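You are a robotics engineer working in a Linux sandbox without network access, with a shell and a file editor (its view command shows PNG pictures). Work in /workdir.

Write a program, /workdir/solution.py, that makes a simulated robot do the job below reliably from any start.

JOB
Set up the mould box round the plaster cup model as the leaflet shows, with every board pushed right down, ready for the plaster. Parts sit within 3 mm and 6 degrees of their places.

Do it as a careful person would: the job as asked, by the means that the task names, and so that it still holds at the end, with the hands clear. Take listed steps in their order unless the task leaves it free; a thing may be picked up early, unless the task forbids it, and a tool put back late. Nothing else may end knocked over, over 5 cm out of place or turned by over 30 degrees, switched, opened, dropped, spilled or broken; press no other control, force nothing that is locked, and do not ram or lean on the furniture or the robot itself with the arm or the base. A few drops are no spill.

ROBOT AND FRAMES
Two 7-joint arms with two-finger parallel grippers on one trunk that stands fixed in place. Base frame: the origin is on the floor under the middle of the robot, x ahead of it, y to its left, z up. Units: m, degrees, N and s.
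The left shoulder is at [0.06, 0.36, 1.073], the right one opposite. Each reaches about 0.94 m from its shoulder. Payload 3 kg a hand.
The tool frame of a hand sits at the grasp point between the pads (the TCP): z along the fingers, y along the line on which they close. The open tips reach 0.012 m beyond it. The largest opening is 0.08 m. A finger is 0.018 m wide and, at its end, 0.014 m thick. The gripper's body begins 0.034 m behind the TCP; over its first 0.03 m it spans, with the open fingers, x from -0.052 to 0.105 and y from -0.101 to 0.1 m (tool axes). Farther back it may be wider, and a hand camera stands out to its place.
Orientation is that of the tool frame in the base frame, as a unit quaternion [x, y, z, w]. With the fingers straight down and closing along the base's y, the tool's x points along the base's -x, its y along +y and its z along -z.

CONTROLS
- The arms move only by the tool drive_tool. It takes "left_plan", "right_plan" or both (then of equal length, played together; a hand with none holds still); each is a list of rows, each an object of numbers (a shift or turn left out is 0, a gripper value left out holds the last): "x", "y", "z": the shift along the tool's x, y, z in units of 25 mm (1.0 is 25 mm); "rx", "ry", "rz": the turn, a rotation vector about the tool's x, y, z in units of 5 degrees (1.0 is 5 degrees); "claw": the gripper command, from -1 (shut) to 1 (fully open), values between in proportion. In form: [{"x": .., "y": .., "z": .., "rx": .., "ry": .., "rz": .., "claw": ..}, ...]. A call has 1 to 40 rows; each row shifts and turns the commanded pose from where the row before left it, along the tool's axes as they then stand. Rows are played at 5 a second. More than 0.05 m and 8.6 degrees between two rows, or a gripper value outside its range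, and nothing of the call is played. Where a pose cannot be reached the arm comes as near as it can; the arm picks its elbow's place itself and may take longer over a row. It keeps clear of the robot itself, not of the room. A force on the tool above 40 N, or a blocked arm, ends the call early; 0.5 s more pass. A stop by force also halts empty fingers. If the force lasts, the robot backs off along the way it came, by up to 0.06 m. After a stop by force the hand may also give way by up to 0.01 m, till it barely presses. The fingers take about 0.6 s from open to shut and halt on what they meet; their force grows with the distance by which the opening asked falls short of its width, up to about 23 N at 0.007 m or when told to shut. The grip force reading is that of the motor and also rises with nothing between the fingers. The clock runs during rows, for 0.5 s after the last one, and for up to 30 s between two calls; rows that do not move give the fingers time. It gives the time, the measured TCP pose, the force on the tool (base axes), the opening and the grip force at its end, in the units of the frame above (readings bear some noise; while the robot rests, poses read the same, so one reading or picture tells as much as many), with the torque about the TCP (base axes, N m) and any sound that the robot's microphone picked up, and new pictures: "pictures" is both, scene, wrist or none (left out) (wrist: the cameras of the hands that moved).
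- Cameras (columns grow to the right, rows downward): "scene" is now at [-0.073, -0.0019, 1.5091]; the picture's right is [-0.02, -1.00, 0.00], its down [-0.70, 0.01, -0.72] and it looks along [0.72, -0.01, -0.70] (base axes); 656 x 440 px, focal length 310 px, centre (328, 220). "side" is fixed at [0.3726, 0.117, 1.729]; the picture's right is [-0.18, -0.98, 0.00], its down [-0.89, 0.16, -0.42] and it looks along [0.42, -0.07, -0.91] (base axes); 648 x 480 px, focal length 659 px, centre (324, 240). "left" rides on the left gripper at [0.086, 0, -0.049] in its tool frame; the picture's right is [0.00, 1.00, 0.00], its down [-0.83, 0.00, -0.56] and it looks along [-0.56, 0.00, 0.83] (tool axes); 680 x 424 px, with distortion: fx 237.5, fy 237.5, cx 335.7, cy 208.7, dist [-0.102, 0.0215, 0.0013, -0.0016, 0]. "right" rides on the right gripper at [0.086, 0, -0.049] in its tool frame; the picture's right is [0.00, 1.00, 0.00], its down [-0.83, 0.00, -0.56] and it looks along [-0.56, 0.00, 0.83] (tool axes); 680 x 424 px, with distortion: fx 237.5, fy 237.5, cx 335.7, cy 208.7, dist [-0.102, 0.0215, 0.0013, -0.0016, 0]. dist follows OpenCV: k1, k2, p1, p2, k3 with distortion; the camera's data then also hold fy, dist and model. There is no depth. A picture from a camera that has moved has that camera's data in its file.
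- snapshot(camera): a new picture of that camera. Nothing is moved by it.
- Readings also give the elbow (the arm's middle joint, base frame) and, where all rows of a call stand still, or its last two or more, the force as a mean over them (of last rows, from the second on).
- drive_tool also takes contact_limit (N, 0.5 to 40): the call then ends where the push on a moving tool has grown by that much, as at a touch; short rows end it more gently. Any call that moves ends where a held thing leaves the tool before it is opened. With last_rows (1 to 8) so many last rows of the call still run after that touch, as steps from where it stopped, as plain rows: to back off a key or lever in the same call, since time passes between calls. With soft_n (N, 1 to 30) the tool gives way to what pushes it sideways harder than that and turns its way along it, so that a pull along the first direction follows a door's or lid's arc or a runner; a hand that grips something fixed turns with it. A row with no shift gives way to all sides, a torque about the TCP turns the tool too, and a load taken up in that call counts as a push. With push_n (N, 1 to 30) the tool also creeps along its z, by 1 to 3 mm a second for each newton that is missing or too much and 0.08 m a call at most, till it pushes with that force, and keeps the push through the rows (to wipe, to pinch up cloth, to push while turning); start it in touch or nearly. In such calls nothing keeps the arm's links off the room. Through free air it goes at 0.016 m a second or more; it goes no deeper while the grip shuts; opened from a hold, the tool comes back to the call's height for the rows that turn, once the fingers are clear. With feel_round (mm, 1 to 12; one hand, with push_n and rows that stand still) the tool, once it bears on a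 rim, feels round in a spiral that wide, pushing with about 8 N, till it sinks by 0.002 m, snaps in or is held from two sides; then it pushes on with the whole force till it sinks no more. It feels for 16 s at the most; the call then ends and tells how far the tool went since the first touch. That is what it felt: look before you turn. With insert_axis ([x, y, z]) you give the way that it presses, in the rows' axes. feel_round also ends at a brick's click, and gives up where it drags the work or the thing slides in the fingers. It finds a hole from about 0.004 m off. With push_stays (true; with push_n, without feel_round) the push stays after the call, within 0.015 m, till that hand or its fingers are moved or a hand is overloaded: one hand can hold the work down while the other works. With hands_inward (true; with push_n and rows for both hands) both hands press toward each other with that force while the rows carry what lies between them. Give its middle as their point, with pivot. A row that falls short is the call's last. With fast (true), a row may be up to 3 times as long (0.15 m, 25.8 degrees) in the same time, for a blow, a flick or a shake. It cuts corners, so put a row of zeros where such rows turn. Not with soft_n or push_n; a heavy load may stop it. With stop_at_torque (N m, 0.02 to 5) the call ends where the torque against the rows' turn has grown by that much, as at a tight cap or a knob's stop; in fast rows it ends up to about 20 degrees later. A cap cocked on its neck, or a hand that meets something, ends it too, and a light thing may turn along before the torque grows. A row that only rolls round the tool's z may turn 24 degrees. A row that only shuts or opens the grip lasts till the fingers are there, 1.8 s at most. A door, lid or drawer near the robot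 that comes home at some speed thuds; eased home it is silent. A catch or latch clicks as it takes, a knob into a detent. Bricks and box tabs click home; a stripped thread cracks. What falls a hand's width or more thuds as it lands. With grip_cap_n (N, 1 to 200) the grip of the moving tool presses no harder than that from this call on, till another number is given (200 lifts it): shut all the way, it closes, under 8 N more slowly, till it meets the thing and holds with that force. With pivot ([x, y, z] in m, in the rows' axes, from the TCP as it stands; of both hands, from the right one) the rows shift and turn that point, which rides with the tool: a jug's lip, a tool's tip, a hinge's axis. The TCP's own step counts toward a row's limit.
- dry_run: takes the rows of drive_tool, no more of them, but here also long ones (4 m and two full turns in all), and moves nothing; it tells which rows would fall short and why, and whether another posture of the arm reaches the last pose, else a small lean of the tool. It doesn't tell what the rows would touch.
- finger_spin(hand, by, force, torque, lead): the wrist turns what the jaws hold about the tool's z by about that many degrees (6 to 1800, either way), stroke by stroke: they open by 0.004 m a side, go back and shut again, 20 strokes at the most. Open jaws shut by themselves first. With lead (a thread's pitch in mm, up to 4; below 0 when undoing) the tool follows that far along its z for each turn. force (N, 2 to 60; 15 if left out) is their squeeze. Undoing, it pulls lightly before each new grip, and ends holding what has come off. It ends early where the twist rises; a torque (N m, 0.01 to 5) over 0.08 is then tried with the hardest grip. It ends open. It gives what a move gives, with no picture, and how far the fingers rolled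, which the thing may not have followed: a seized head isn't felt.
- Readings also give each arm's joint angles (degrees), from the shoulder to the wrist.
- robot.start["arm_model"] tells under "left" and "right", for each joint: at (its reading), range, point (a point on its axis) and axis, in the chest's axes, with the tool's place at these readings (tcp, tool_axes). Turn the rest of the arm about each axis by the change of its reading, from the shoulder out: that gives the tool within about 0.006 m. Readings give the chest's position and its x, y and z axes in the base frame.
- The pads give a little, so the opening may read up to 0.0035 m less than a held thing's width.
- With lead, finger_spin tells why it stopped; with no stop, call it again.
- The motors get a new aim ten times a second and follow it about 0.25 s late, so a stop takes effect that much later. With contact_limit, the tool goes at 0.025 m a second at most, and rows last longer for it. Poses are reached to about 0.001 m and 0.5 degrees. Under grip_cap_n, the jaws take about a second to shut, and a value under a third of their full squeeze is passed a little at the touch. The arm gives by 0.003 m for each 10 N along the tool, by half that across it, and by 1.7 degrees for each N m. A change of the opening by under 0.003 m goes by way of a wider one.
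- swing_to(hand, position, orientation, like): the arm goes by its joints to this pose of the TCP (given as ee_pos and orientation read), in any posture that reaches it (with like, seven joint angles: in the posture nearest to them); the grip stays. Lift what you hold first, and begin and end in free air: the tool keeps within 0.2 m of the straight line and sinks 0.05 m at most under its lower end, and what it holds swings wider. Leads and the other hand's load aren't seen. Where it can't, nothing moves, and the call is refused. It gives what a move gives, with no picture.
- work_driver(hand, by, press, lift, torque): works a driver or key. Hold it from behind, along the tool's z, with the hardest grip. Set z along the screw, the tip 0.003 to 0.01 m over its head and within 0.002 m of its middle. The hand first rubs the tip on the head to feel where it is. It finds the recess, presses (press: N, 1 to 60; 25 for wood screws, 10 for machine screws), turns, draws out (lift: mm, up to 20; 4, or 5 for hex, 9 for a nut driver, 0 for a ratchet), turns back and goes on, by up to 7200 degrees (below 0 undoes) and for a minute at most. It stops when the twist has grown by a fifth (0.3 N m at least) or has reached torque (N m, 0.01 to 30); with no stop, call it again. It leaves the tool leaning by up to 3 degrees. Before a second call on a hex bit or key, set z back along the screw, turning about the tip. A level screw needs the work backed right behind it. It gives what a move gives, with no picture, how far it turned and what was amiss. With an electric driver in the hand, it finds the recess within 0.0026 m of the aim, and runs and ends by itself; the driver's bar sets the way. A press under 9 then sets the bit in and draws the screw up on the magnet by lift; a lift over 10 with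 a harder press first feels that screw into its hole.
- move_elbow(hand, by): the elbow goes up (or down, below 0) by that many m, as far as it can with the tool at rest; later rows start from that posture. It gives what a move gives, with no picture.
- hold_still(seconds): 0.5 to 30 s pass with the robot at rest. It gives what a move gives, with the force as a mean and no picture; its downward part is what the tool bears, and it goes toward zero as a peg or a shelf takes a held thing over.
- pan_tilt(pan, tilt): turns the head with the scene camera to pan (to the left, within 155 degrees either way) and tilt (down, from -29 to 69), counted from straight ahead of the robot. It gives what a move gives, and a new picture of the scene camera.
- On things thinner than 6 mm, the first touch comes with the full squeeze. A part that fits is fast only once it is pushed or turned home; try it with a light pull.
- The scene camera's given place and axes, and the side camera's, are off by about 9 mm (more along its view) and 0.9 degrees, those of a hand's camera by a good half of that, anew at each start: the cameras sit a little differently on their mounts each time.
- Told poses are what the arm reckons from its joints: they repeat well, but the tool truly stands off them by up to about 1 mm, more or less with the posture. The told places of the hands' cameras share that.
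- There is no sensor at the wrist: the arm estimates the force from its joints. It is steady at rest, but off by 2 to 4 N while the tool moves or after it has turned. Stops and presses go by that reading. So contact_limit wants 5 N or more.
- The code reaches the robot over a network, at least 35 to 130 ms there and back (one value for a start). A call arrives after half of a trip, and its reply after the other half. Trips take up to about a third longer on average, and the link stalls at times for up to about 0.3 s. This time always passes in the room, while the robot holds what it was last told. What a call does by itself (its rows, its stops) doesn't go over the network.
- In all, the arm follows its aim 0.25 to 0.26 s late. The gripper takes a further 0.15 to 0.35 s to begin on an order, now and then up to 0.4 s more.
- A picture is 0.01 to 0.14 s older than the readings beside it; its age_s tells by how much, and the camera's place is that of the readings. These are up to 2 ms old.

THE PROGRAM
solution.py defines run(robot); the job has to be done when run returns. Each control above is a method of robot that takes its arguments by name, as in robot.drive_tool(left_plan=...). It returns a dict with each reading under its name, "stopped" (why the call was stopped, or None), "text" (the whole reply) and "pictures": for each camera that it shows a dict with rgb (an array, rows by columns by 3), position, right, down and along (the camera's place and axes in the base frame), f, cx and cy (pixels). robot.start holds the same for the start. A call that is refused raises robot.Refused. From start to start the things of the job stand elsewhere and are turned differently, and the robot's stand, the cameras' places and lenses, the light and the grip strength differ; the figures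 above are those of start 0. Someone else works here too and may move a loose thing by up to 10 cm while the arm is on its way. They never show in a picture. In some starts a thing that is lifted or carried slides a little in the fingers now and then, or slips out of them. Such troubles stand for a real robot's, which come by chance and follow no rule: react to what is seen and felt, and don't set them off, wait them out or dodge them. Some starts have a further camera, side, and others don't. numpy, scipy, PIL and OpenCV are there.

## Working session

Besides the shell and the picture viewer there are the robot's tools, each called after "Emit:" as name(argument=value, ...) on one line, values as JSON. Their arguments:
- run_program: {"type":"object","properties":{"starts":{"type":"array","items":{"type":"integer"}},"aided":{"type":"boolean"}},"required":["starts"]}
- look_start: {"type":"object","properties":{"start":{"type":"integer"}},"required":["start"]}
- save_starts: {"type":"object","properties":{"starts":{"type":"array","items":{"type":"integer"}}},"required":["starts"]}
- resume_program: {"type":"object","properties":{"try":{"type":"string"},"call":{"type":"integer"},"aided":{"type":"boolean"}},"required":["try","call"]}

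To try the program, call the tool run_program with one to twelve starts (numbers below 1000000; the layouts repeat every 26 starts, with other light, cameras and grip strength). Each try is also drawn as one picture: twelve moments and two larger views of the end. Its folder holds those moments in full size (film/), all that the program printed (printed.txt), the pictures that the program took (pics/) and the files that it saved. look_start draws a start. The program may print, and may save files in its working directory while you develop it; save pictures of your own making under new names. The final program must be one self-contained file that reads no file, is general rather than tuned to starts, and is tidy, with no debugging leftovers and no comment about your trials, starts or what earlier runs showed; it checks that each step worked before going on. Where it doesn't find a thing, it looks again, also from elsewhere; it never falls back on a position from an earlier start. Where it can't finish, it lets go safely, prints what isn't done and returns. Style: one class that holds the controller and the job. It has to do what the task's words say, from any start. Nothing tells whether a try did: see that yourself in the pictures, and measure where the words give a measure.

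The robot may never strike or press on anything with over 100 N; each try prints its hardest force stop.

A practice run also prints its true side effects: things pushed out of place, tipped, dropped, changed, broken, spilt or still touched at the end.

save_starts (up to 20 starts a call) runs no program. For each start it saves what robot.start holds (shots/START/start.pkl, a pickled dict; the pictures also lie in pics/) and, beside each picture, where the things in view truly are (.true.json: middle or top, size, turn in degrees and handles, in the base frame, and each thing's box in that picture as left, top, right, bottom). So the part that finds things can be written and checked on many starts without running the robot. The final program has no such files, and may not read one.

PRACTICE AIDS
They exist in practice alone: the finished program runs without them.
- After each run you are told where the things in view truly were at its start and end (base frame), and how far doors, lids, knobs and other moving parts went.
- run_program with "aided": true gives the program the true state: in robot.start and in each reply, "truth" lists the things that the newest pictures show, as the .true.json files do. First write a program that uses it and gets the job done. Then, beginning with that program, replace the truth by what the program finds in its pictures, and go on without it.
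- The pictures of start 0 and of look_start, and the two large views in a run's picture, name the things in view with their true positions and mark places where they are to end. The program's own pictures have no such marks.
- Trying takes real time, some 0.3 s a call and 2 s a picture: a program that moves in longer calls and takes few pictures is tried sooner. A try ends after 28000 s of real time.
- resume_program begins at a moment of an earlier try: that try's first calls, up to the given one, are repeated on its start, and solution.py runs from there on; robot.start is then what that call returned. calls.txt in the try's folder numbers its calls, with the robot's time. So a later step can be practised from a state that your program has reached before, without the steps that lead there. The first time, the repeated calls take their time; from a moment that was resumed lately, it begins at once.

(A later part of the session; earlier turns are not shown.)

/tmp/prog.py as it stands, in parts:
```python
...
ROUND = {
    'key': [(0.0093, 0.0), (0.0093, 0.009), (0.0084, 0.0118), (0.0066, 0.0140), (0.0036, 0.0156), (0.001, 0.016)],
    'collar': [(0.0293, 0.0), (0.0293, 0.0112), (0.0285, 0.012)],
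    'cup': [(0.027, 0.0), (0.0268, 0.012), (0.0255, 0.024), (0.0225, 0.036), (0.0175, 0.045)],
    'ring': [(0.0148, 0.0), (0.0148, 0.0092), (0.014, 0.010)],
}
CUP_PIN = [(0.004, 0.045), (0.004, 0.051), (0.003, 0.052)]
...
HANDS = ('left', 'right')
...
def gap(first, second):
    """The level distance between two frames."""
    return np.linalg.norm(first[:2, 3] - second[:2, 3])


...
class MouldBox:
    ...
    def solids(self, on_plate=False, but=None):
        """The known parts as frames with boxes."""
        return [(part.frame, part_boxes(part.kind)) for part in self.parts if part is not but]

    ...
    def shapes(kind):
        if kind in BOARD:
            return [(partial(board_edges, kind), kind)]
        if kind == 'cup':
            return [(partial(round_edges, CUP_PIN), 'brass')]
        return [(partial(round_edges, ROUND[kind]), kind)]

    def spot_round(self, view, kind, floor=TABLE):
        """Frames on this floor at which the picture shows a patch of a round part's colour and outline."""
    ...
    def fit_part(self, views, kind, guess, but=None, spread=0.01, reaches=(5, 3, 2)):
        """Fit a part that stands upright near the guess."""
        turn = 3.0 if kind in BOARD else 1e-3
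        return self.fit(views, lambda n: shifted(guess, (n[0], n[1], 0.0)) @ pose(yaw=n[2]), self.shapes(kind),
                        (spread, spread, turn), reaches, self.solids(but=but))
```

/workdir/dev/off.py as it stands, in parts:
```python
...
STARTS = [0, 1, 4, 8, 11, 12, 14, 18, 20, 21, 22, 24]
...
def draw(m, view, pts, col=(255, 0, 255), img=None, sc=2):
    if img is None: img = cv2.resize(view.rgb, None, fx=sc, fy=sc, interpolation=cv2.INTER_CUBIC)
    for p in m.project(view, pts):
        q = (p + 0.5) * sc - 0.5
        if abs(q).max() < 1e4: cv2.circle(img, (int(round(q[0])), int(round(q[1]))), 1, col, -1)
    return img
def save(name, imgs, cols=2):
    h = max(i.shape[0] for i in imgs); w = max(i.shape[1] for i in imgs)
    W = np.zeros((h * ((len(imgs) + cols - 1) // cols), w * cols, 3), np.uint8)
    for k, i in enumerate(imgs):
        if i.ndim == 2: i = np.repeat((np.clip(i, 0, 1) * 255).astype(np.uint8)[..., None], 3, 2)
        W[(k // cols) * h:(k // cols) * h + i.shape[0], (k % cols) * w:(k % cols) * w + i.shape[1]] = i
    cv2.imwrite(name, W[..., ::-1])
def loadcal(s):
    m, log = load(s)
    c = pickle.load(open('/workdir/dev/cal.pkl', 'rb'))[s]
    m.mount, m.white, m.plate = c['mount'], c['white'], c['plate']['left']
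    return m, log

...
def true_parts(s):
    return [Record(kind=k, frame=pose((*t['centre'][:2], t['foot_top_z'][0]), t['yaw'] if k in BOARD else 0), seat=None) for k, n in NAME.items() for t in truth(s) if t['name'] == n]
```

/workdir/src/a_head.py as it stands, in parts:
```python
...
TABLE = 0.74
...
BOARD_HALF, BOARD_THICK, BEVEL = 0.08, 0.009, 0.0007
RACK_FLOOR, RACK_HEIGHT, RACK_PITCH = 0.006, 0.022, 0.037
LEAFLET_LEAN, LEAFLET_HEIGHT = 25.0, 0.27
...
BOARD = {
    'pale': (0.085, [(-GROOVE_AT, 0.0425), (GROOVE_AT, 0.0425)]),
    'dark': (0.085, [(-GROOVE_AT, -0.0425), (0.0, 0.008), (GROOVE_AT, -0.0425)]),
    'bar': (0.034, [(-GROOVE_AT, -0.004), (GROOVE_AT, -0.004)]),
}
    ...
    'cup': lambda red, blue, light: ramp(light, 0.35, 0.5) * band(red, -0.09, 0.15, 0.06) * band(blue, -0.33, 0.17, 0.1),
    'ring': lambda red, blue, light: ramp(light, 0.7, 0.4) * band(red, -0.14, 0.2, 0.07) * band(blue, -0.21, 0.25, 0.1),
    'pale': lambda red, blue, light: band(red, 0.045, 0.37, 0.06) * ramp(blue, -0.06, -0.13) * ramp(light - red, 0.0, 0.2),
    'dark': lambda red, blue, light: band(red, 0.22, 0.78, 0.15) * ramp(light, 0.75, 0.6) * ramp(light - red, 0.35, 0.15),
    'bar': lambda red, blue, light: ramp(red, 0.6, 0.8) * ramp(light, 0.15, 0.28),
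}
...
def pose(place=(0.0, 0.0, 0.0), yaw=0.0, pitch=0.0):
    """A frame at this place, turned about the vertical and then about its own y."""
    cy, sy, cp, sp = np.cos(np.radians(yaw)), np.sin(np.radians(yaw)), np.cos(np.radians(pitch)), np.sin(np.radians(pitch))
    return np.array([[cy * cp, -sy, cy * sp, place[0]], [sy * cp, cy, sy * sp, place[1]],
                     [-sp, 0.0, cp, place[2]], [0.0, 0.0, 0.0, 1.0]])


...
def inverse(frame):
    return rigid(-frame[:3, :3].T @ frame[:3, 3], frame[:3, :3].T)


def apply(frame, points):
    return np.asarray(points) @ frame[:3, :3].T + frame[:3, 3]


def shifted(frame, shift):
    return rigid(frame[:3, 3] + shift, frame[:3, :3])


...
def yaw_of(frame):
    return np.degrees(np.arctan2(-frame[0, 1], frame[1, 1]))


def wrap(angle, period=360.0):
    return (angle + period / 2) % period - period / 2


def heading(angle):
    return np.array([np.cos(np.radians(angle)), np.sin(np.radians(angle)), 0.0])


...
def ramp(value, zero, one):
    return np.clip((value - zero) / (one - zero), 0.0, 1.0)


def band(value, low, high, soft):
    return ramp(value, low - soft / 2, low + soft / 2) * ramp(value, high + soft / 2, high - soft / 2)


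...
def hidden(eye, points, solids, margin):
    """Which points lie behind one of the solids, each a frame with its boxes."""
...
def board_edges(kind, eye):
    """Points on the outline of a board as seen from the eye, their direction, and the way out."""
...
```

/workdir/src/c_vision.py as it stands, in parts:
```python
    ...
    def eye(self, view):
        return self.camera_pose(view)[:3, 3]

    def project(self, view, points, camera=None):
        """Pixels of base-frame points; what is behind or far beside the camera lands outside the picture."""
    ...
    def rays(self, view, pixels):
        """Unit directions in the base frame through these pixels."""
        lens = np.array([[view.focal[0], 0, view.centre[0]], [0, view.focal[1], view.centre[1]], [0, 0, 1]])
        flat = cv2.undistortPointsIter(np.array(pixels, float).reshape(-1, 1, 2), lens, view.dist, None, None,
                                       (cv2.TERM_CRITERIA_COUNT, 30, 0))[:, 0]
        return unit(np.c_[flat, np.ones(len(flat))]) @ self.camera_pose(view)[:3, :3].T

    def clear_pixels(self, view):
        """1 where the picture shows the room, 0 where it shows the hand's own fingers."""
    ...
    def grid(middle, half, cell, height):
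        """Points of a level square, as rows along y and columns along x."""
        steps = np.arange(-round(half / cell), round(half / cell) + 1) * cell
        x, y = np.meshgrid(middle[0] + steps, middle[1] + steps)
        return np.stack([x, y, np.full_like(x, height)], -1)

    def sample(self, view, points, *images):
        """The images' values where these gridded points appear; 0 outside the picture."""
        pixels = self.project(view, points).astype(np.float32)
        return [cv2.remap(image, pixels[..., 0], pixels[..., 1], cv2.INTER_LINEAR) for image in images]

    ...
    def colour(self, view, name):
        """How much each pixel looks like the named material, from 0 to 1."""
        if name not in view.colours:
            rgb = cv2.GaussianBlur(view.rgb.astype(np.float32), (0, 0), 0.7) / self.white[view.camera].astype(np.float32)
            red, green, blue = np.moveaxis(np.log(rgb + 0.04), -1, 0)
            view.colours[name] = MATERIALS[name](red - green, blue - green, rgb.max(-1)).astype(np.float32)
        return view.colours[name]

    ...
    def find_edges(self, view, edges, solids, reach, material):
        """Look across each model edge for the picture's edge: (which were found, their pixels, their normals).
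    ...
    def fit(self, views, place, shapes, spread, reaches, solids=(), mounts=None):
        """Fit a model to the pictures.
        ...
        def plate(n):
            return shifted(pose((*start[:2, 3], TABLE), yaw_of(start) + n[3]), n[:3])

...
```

```bash
cd /workdir/dev && cat > t5.py <<'EOF'
from off import *
from collections import defaultdict
E = defaultdict(list)
for s in STARTS:
    if s == 22: continue
    m, log = loadcal(s); T = true_parts(s)
    for h in HANDS:
        for t in T:
            if t.kind not in ROUND: continue
            vs = []
            for v in log['views'][:-1]:
                if v.camera != h or np.linalg.norm(t.frame[:3, 3] - m.eye(v)) > 0.33: continue
                if any(gap(f, t.frame) < 0.004 for f in m.spot_round(v, t.kind)): vs.append(v)
            if len(vs) < 4: continue
            rings = CUP_PIN if t.kind == 'cup' else ROUND[t.kind]
            z0, z1, r = rings[0][1], rings[-1][1], rings[0][0]
            def place(n):
                b = (n[4] - n[3]) / (z1 - z0)
                return shifted(t.frame, (n[0], n[1], n[3] - b * z0)) @ np.diag([1 + n[2] / r, 1 + n[2] / r, 1 + b, 1])
            f = m.fit(vs, place, m.shapes(t.kind), (.005, .005, .002, .003, .003), (4, 2, 2))
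            E[t.kind].append(np.r_[f.numbers * 1000, f.share])
for k, l in E.items(): print(k, len(l), 'dx dy dr zbot ztop share', np.median(l, 0).round(2), 'sd', np.std(l, 0).round(2))
EOF
python t5.py
```

```text
key 30 dx dy dr zbot ztop share [-0.01 -0.11 -0.05  0.24 -0.05  1.  ] sd [0.51 0.53 0.08 0.47 0.45 0.01]
ring 4 dx dy dr zbot ztop share [ 0.33 -0.26  0.09  1.58 -0.04  0.85] sd [0.42 0.31 0.05 3.86 0.63 0.03]
cup 4 dx dy dr zbot ztop share [ 0.29 -0.06 -0.01  0.82  0.06  1.  ] sd [0.24 0.9  0.05 0.54 0.59 0.02]
```

```bash
cd /workdir/dev && cat > t6.py <<'EOF'
from off import *
ims = []
for s, kind in ((0, 'ring'), (8, 'ring'), (11, 'ring'), (24, 'ring'), (11, 'collar'), (12, 'collar'), (0, 'cup'), (21, 'cup')):
    m, log = loadcal(s); t = [t for t in true_parts(s) if t.kind == kind][0]
    vs = [(np.linalg.norm(t.frame[:3, 3] - m.eye(v)), i) for i, v in enumerate(log['views'][:-1]) if any(gap(f, t.frame) < 0.004 for f in m.spot_round(v, kind))]
    v = log['views'][min(vs)[1]]
    r = m.fit_part([v], kind, t.frame)
    sh, mat = m.shapes(kind)[0]
    p, tg, o = sh(apply(inverse(r.frame), m.eye(v)))
    P = apply(r.frame, p)
    seen, good, px, nrm = m.find_edges(v, (P, tg, o), [], 2, mat)
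    c = m.project(v, P).mean(0).round().astype(int); R = 40
    pad = cv2.copyMakeBorder(v.rgb, R, R, R, R, cv2.BORDER_CONSTANT)
    im = cv2.resize(pad[c[1]:c[1] + 2 * R, c[0]:c[0] + 2 * R], None, fx=5, fy=5, interpolation=cv2.INTER_CUBIC)
    for q, col in [(q, (255, 0, 255)) for q in m.project(v, P)] + [(q, (0, 255, 0)) for q in px[good]]:
        q = (q - c + R + .5) * 5 - .5; cv2.circle(im, tuple(q.round().astype(int).tolist()), 1, col, -1)
    ims.append(im); print(s, kind, min(vs), r.share)
save('/tmp/m.png', ims, 4)
EOF
python t6.py
```

```text
0 ring (np.float64(0.20322296472602364), 15) 0.7916666666666666
8 ring (np.float64(0.2224150757276309), 15) 0.7916666666666666
11 ring (np.float64(0.20671772798235102), 5) 0.48484848484848486
24 ring (np.float64(0.2112321168421479), 15) 0.6458333333333334
11 collar (np.float64(0.25101155683841064), 8) 0.9583333333333334
12 collar (np.float64(0.27728719199436114), 8) 0.9791666666666666
0 cup (np.float64(0.224220880745427), 8) 1.0
21 cup (np.float64(0.18715419876701075), 15) 1.0
```

View /tmp/m.png

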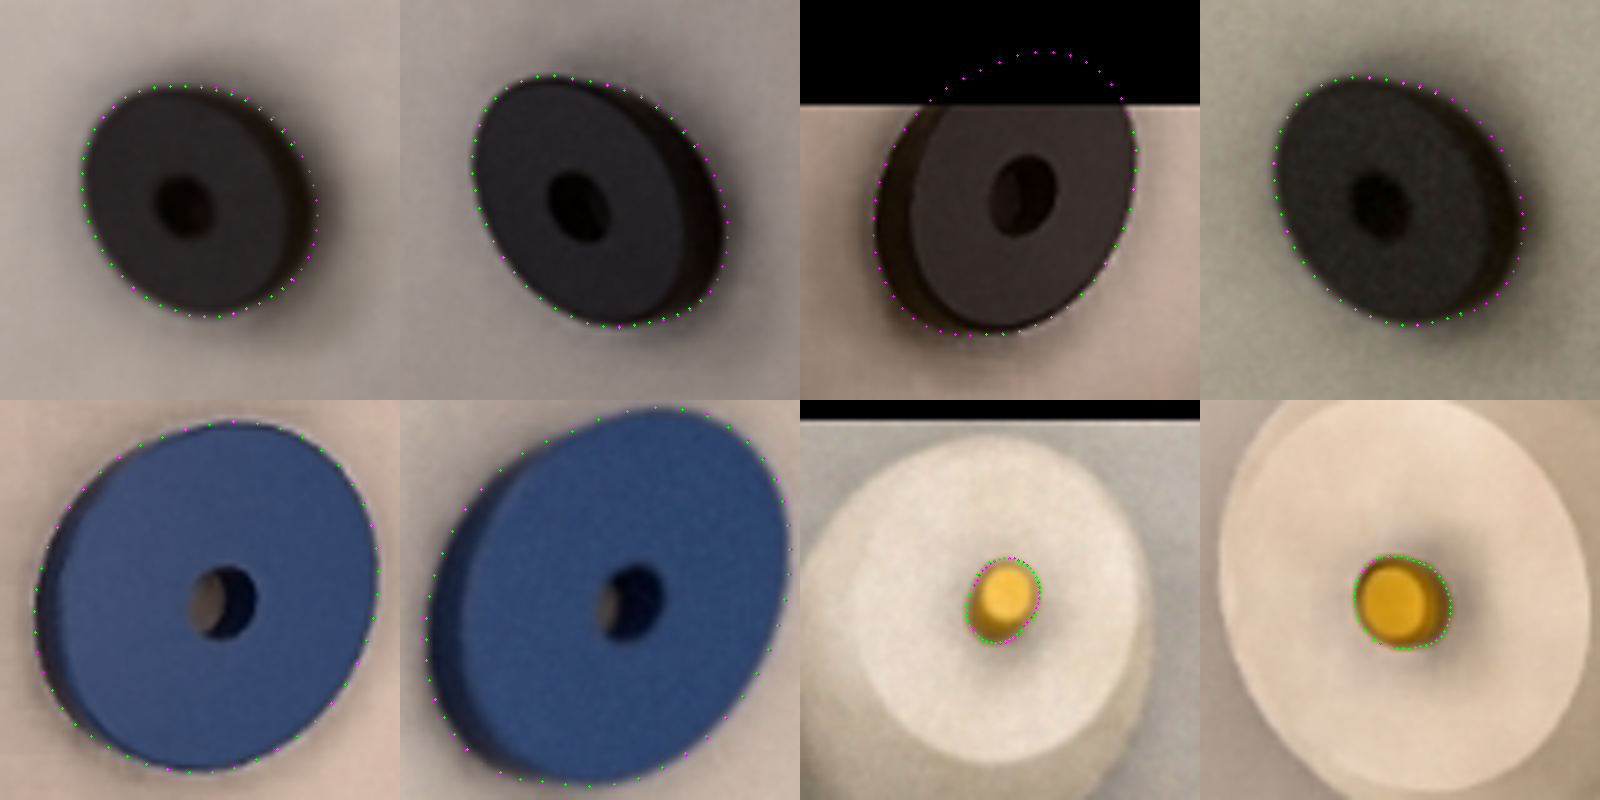

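```bash
cd /workdir && python - <<'EOF'
p='src/a_head.py'
s=open(p).read()
s=s.replace("""    'ring': lambda red, blue, light: ramp(light, 0.7, 0.4) * band(red, -0.14, 0.2, 0.07) * band(blue, -0.21, 0.25, 0.1),
""","""    'ring': lambda red, blue, light: ramp(light, 0.7, 0.4) * band(red, -0.14, 0.2 + ramp(light, 0.26, 0.0), 0.07)
    * band(blue, -0.21 - 3.0 * ramp(light, 0.26, 0.0), 0.25, 0.1),
""")
s=s.replace("""    'bar': lambda""","""    'pale top': lambda red, blue, light: band(red, 0.04, 0.22, 0.06) * band(blue, -0.5, -0.08, 0.07) * ramp(light, 0.7, 0.9),
    'dark top': lambda red, blue, light: band(red, 0.26, 0.6, 0.14) * band(light, 0.33, 0.68, 0.12) * ramp(blue, -0.9, -0.7),
    'bar': lambda""")
open(p,'w').write(s)
EOF
cat >> src/d_find.py <<'EOF'

    def spot_boards(self, views, kind, middle, span, floor=TABLE + RACK_FLOOR):
        """Frames of upright boards, found by the narrow top edge that the views agree on; the best first."""
        cell = 0.002
        level = self.grid(middle, span + BOARD_HALF, cell, floor + BOARD[kind][0])
        total, weight = 0.0, 1e-3
        for view in views:
            clear = self.clear_pixels(view)
            match, shown = self.sample(view, level, self.colour(view, kind if kind == 'bar' else kind + ' top') * clear, clear)
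            total, weight = total + match, weight + shown
        top = (total / weight * (weight > min(1.5, len(views) - 0.5))).astype(np.float32) ** 2
        scores = []
        for yaw in range(0, 180, 3):
            along, across, _ = np.abs(apply(pose(yaw=-yaw), self.grid((0, 0), 0.1, cell, 0.0))).transpose(2, 0, 1)
            inside = (along < BOARD_HALF) & (across < 0.004)
            around = (along < BOARD_HALF + 0.015) & (across < 0.02) & ((across > 0.008) | (along > BOARD_HALF + 0.003))
            scores.append(cv2.filter2D(top, -1, (inside / inside.sum() - 0.8 * around / around.sum()).astype(np.float32)))
        score, yaws, found = np.max(scores, 0), 3 * np.argmax(scores, 0), []
        while score.max() > 0.2 and len(found) < 4:
            at = np.unravel_index(score.argmax(), score.shape)
            found.append(pose((*level[at][:2], floor), yaws[at]))
            along, across, _ = np.abs(apply(inverse(found[-1]), level)).transpose(2, 0, 1)
            score[(along < 2 * BOARD_HALF) & (across < 0.025)] = 0.0
        return found

    def find_leaflet(self, views):
        """The leaflet's frame, from the marks on it that two views share: x points behind it, y along its foot."""
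        sift, points = cv2.SIFT_create(), []
        marks = [sift.detectAndCompute(cv2.cvtColor(view.rgb, cv2.COLOR_RGB2GRAY), self.clear_pixels(view).astype(np.uint8))
                 for view in views]
        for (first, (spots, looks)), (second, (others, like)) in combinations(zip(views, marks), 2):
            base = self.eye(second) - self.eye(first)
            if np.linalg.norm(base) < 0.05 or min(len(spots), len(others)) < 2:
                continue
            pairs = [a for a, b in cv2.BFMatcher().knnMatch(looks, like, k=2) if a.distance < 0.8 * b.distance]
            if not pairs:
                continue
            one = self.rays(first, [spots[pair.queryIdx].pt for pair in pairs])
            two = self.rays(second, [others[pair.trainIdx].pt for pair in pairs])
            normal = np.cross(one, two)
            size = np.maximum(np.linalg.norm(normal, axis=1), 1e-6)
            depth = (np.cross(base, two) * normal).sum(1) / size ** 2
            good = (np.abs(normal @ base) / size < 0.002) & (size > 0.12) & (depth > 0.05)
            points += list((self.eye(first) + depth[:, None] * one)[good])
        points = np.reshape(points, (-1, 3)) - (*self.plate[:2, 3], TABLE)
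        points = points[(points[:, 2] > 0.04) & (points[:, 2] < LEAFLET_HEIGHT) & (np.hypot(*points[:, :2].T) < 0.45)]
        best = (12, None)
        for yaw, lean in product(range(0, 360, 2), np.tan(np.radians(np.arange(10, 41, 3)))):
            foot = points @ (heading(yaw) - (0, 0, lean))
            counts = np.convolve(np.histogram(foot, np.arange(0.08, 0.4, 0.004))[0], (1, 1), 'valid')
            if counts.max() > best[0]:
                best = (counts.max(), pose((*self.plate[:2, 3], TABLE), yaw) @ pose((0.084 + 0.004 * counts.argmax(), 0, 0), 0.0,
                                                                                  np.degrees(np.arctan(lean))))
        self.dbg = best[0], points
        return best[1]
EOF
cd dev && cat > t7.py <<'EOF'
from off import *
for s in STARTS:
    m, log = loadcal(s); T = true_parts(s)
    for h in HANDS:
        vs = [v for v in log['views'][:-1] if v.camera == h and v.tag == 'high']
        t0 = time.time()
        L = m.find_leaflet(vs)
        out = '%2d %-5s leaflet %s' % (s, h, None if L is None else '%d/%d foot %s yaw %.0f lean %.0f' % (m.dbg[0], len(m.dbg[1]), L[:2, 3].round(3), yaw_of(L), np.degrees(np.arccos(L[2, 2]))))
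        t1 = time.time()
        for kind in BOARD:
            F = m.spot_boards(vs, kind, m.plate[:3, 3], 0.4)
            out += ' | ' + kind + ' ' + ' '.join('%.0f/%.0f' % min((1000 * gap(f, t.frame), wrap(yaw_of(f) - yaw_of(t.frame), 180)) for t in T if t.kind == kind) for f in F)
        print(out, 't %.1f %.1f' % (t1 - t0, time.time() - t1))
EOF
python t7.py
```

```text
 0 left  leaflet 361/491 foot [0.946 0.036] yaw -4 lean 31 | pale 0/2 1/2 568/2 624/44 | dark 3/2 2/2 130/-88 | bar 4/-1 t 0.4 3.6
 0 right leaflet 255/323 foot [0.946 0.036] yaw -4 lean 31 | pale 2/-1 1/2 529/2 558/-88 | dark 3/2 2/2 228/-88 | bar 3/2 t 0.3 3.5
 1 left  leaflet 229/305 foot [1.018 0.081] yaw 2 lean 31 | pale 2/-1 4/-1 583/8 612/83 | dark 2/2 4/2 106/-82 130/-64 | bar 8/-1 t 0.3 3.4
 1 right leaflet 323/412 foot [1.014 0.081] yaw 2 lean 31 | pale 1/-1 3/-1 557/8 597/-88 | dark 1/-1 0/-1 | bar 2/-1 t 0.3 3.4
 4 left  leaflet 281/397 foot [0.963 0.093] yaw -0 lean 31 | pale 2/0 3/0 584/9 548/9 | dark 7/0 4/0 196/-81 220/-60 | bar 7/0 t 0.3 3.5
 4 right leaflet 227/312 foot [0.959 0.087] yaw -2 lean 31 | pale 3/0 1/0 544/9 523/-27 | dark 7/0 5/0 569/-78 638/66 | bar 9/0 t 0.3 3.4
 8 left  leaflet 353/490 foot [0.969 0.063] yaw -0 lean 31 | pale 1/0 1/0 630/42 575/-3 | dark 4/0 2/0 126/-90 106/87 | bar 6/-3 t 0.3 3.6
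 8 right leaflet 326/404 foot [0.969 0.063] yaw -0 lean 31 | pale 1/0 2/0 538/-3 600/48 | dark 2/0 2/0 491/87 521/60 | bar 2/0 t 0.3 3.4
11 left  leaflet 263/386 foot [0.959 0.052] yaw -4 lean 31 | pale 1/1 3/-2 562/-8 599/-8 | dark 2/1 1/1 190/82 216/-74 | bar 5/-2 74/25 t 0.3 3.5
11 right leaflet 264/322 foot [0.959 0.052] yaw -4 lean 31 | pale 1/1 3/1 560/-8 592/82 | dark 1/1 4/1 538/-89 187/82 | bar 6/1 t 0.3 3.5
12 left  leaflet 231/309 foot [0.973 0.026] yaw -16 lean 31 | pale 2/0 2/0 559/72 620/42 | dark 2/0 4/0 106/-90 129/-69 | bar 5/0 t 0.3 3.6
12 right leaflet 248/386 foot [0.975 0.032] yaw -14 lean 31 | pale 2/0 1/0 | dark 2/0 2/0 215/-90 | bar 3/0 t 0.3 3.6
14 left  leaflet 282/384 foot [0.988 0.094] yaw 2 lean 31 | pale 1/-1 3/-1 | dark 2/-1 3/-1 133/86 | bar 6/-1 t 0.3 3.5
14 right leaflet 292/357 foot [0.988 0.094] yaw 2 lean 31 | pale 1/-1 2/-1 | dark 0/-1 3/-1 | bar 2/-1 t 0.3 3.6
18 left  leaflet 316/395 foot [ 0.687 -0.312] yaw -90 lean 31 | pale 1/0 529/75 460/-15 558/75 | dark 2/0 | bar 1/0 t 0.3 3.6
18 right leaflet 236/270 foot [ 0.687 -0.308] yaw -90 lean 31 | pale 2/0 15/0 499/-12 566/75 | dark  | bar 4/0 t 0.3 3.5
20 left  leaflet 235/367 foot [0.978 0.05 ] yaw -8 lean 31 | pale 5/0 1/0 613/81 587/9 | dark 1/0 7/0 80/-84 103/-63 | bar 6/0 t 0.3 3.3
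20 right leaflet 337/397 foot [0.978 0.05 ] yaw -8 lean 31 | pale 2/0 1/0 541/9 570/-81 | dark 2/0 2/0 174/-81 292/-81 | bar 5/0 t 0.3 3.4
21 left  leaflet 204/294 foot [0.938 0.092] yaw 4 lean 31 | pale 3/-1 2/-1 594/-13 688/32 | dark 7/-1 4/2 204/77 597/80 | bar 7/-1 t 0.3 3.7
21 right leaflet 311/464 foot [0.938 0.092] yaw 4 lean 31 | pale 2/-1 1/-1 574/-13 548/-13 | dark 2/2 2/2 242/77 | bar 3/-1 t 0.3 3.2
22 left  leaflet 255/302 foot [1.015 0.065] yaw -6 lean 31 | pale 4/2 4/-1 646/56 606/86 | dark 5/2 8/-1 65/-76 79/-55 | bar 7/-1 t 0.2 3.3
22 right leaflet 315/387 foot [1.015 0.065] yaw -6 lean 31 | pale 2/-1 1/-1 538/11 569/-79 | dark 5/2 4/-1 165/-79 580/77 | bar 3/-1 t 0.3 3.4
24 left  leaflet 281/385 foot [0.961 0.029] yaw -10 lean 31 | pale 4/1 3/1 | dark 6/1 6/1 149/85 | bar 8/-2 t 0.3 3.5
24 right leaflet 320/426 foot [0.957 0.03 ] yaw -10 lean 31 | pale 3/1 3/1 542/-5 570/-5 | dark 2/1 6/1 498/-89 | bar 2/1 t 0.3 3.4
```

```bash
cd /workdir/dev && cat > t8.py <<'EOF'
from off import *
ims = []
for s in STARTS:
    if s in (18, 22): continue
    m, log = loadcal(s); T = true_parts(s)
    m.parts = [t for t in T if t.kind in BOARD]
    vs = [v for v in log['views'][:-1] if v.camera == 'right']
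    out = '%2d' % s
    for t in m.parts:
        f = m.fit(vs, lambda n: shifted(t.frame, n[:3]) @ pose(yaw=n[3]), m.shapes(t.kind), (.01, .01, .004, 3), (4, 3, 2), m.solids(but=t))
        out += ' | %s %s %.2f' % (t.kind, np.r_[f.numbers[:3] * 1000, f.numbers[3]].round(1), f.share)
        t.frame = f.frame
    print(out)
    if s in (0, 11):
        for v in (vs[1], vs[4]):
            im = cv2.resize(v.rgb, None, fx=3, fy=3, interpolation=cv2.INTER_CUBIC)
            allp = []
            for t in m.parts:
                p, tg, o = board_edges(t.kind, apply(inverse(t.frame), m.eye(v)))
                P = apply(t.frame, p); P = P[~hidden(m.eye(v), P, m.solids(but=t), 0.001)]
                draw(m, v, P, (0, 255, 255), im, 3); allp.append(P)
            c = (m.project(v, np.vstack(allp)).mean(0) * 3).astype(int)
            x0, y0 = np.clip(c[0] - 380, 0, 2040 - 760), np.clip(c[1] - 350, 0, 1272 - 700)
            ims.append(im[y0:y0 + 700, x0:x0 + 760])
save('/tmp/m.png', ims)
EOF
python t8.py; ls ../runs/003_start0/pics/*.png | xargs -n1 basename | tr '\n' ' '
```

```text
 0 | pale [-0.5 -0.4  0.6  0.1] 0.75 | pale [ 0.1 -0.5  0.4  0. ] 0.71 | dark [ 0.8 -1.8 -1.2  0.1] 0.46 | dark [ 0.9 -0.7 -0.7 -0.3] 0.64 | bar [ 0.2 -0.5 -0.1  0.1] 0.58
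 1 | pale [ 0.  -0.6  0.6 -0.2] 0.75 | pale [ 0.7  0.4  0.8 -0.2] 0.75 | dark [ 0.4  0.1  0.7 -0.1] 0.52 | dark [ 1.4 -0.9 -0.6 -0.2] 0.71 | bar [ 0.4  0.1  0.4 -0.1] 0.59
 4 | pale [-0.4 -0.3  0.5 -0.3] 0.69 | pale [ 0.1 -0.7 -0.1 -0.1] 0.69 | dark [ 1.  -1.4 -1.  -0.3] 0.50 | dark [ 0.5 -1.2 -0.8 -0.5] 0.73 | bar [-0.  -0.2  0.3 -0.1] 0.52
 8 | pale [ 0.1 -0.   0.1  0.2] 0.73 | pale [ 0.1 -0.  -0.1  0.1] 0.73 | dark [ 0.1 -0.2 -0.2  0.2] 0.52 | dark [ 0.4  0.2 -0.6 -0.1] 0.78 | bar [ 0.1  0.  -0.1  0.1] 0.62
11 | pale [ 0.4  0.1  0.1 -0.3] 0.73 | pale [ 0.4 -0.4 -0.2 -0.4] 0.86 | dark [ 0.5 -0.7 -0.3 -0.3] 0.58 | dark [ 0.7 -0.1 -0.9 -0.4] 0.88 | bar [ 0.5  0.1  0.1 -0.3] 0.60
12 | pale [-0.4 -1.1  0.4  0. ] 0.67 | pale [-0.3 -1.1  0.3  0.1] 0.74 | dark [-0.3 -1.4 -0.1  0. ] 0.58 | dark [-0.1 -1.2 -0.   0. ] 0.68 | bar [-0.4 -0.9  0.5 -0. ] 0.64
14 | pale [ 1.  -0.7 -0.3 -0.3] 0.77 | pale [ 0.5 -0.6 -0.3 -0.3] 0.81 | dark [ 1.2 -0.8 -0.4 -0.2] 0.57 | dark [ 1.1 -0.8 -0.8 -0.4] 0.86 | bar [ 0.2 -0.3  0.  -0.4] 0.62
20 | pale [-0.1 -0.2  0.   0.3] 0.75 | pale [-0.1 -0.3  0.3  0.3] 0.76 | dark [-0.6  0.3 -0.3  0.5] 0.52 | dark [-0.1  0.  -0.9  0.2] 0.68 | bar [-0.3  0.5 -0.3  0.3] 0.63
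21 | pale [0.3 0.3 0.4 0.2] 0.71 | pale [0.1 0.3 0.5 0.2] 0.81 | dark [0.6 0.4 0.5 0.2] 0.54 | dark [ 0.7  0.5  0.1 -0. ] 0.82 | bar [-0.3  0.6  0.4  0.2] 0.62
24 | pale [-0.8  0.6  0.6 -0. ] 0.71 | pale [-0.6  0.   0.7 -0.2] 0.72 | dark [-1.  -0.1  0.6 -0.1] 0.46 | dark [ 0.2 -0.1 -0.4 -0.2] 0.77 | bar [-0.9  0.7  0.2 -0.1] 0.56
000_left.png 000_right.png 000_scene.png 000_side.png 004_left.png 006_left.png 008_left.png 010_left.png 013_left.png 015_left.png 017_left.png 021_left.png 023_left.png 026_left.png 028_left.png 033_left.png 036_left.png 039_left.png 042_left.png 046_right.png 048_right.png 050_right.png 053_right.png 
```

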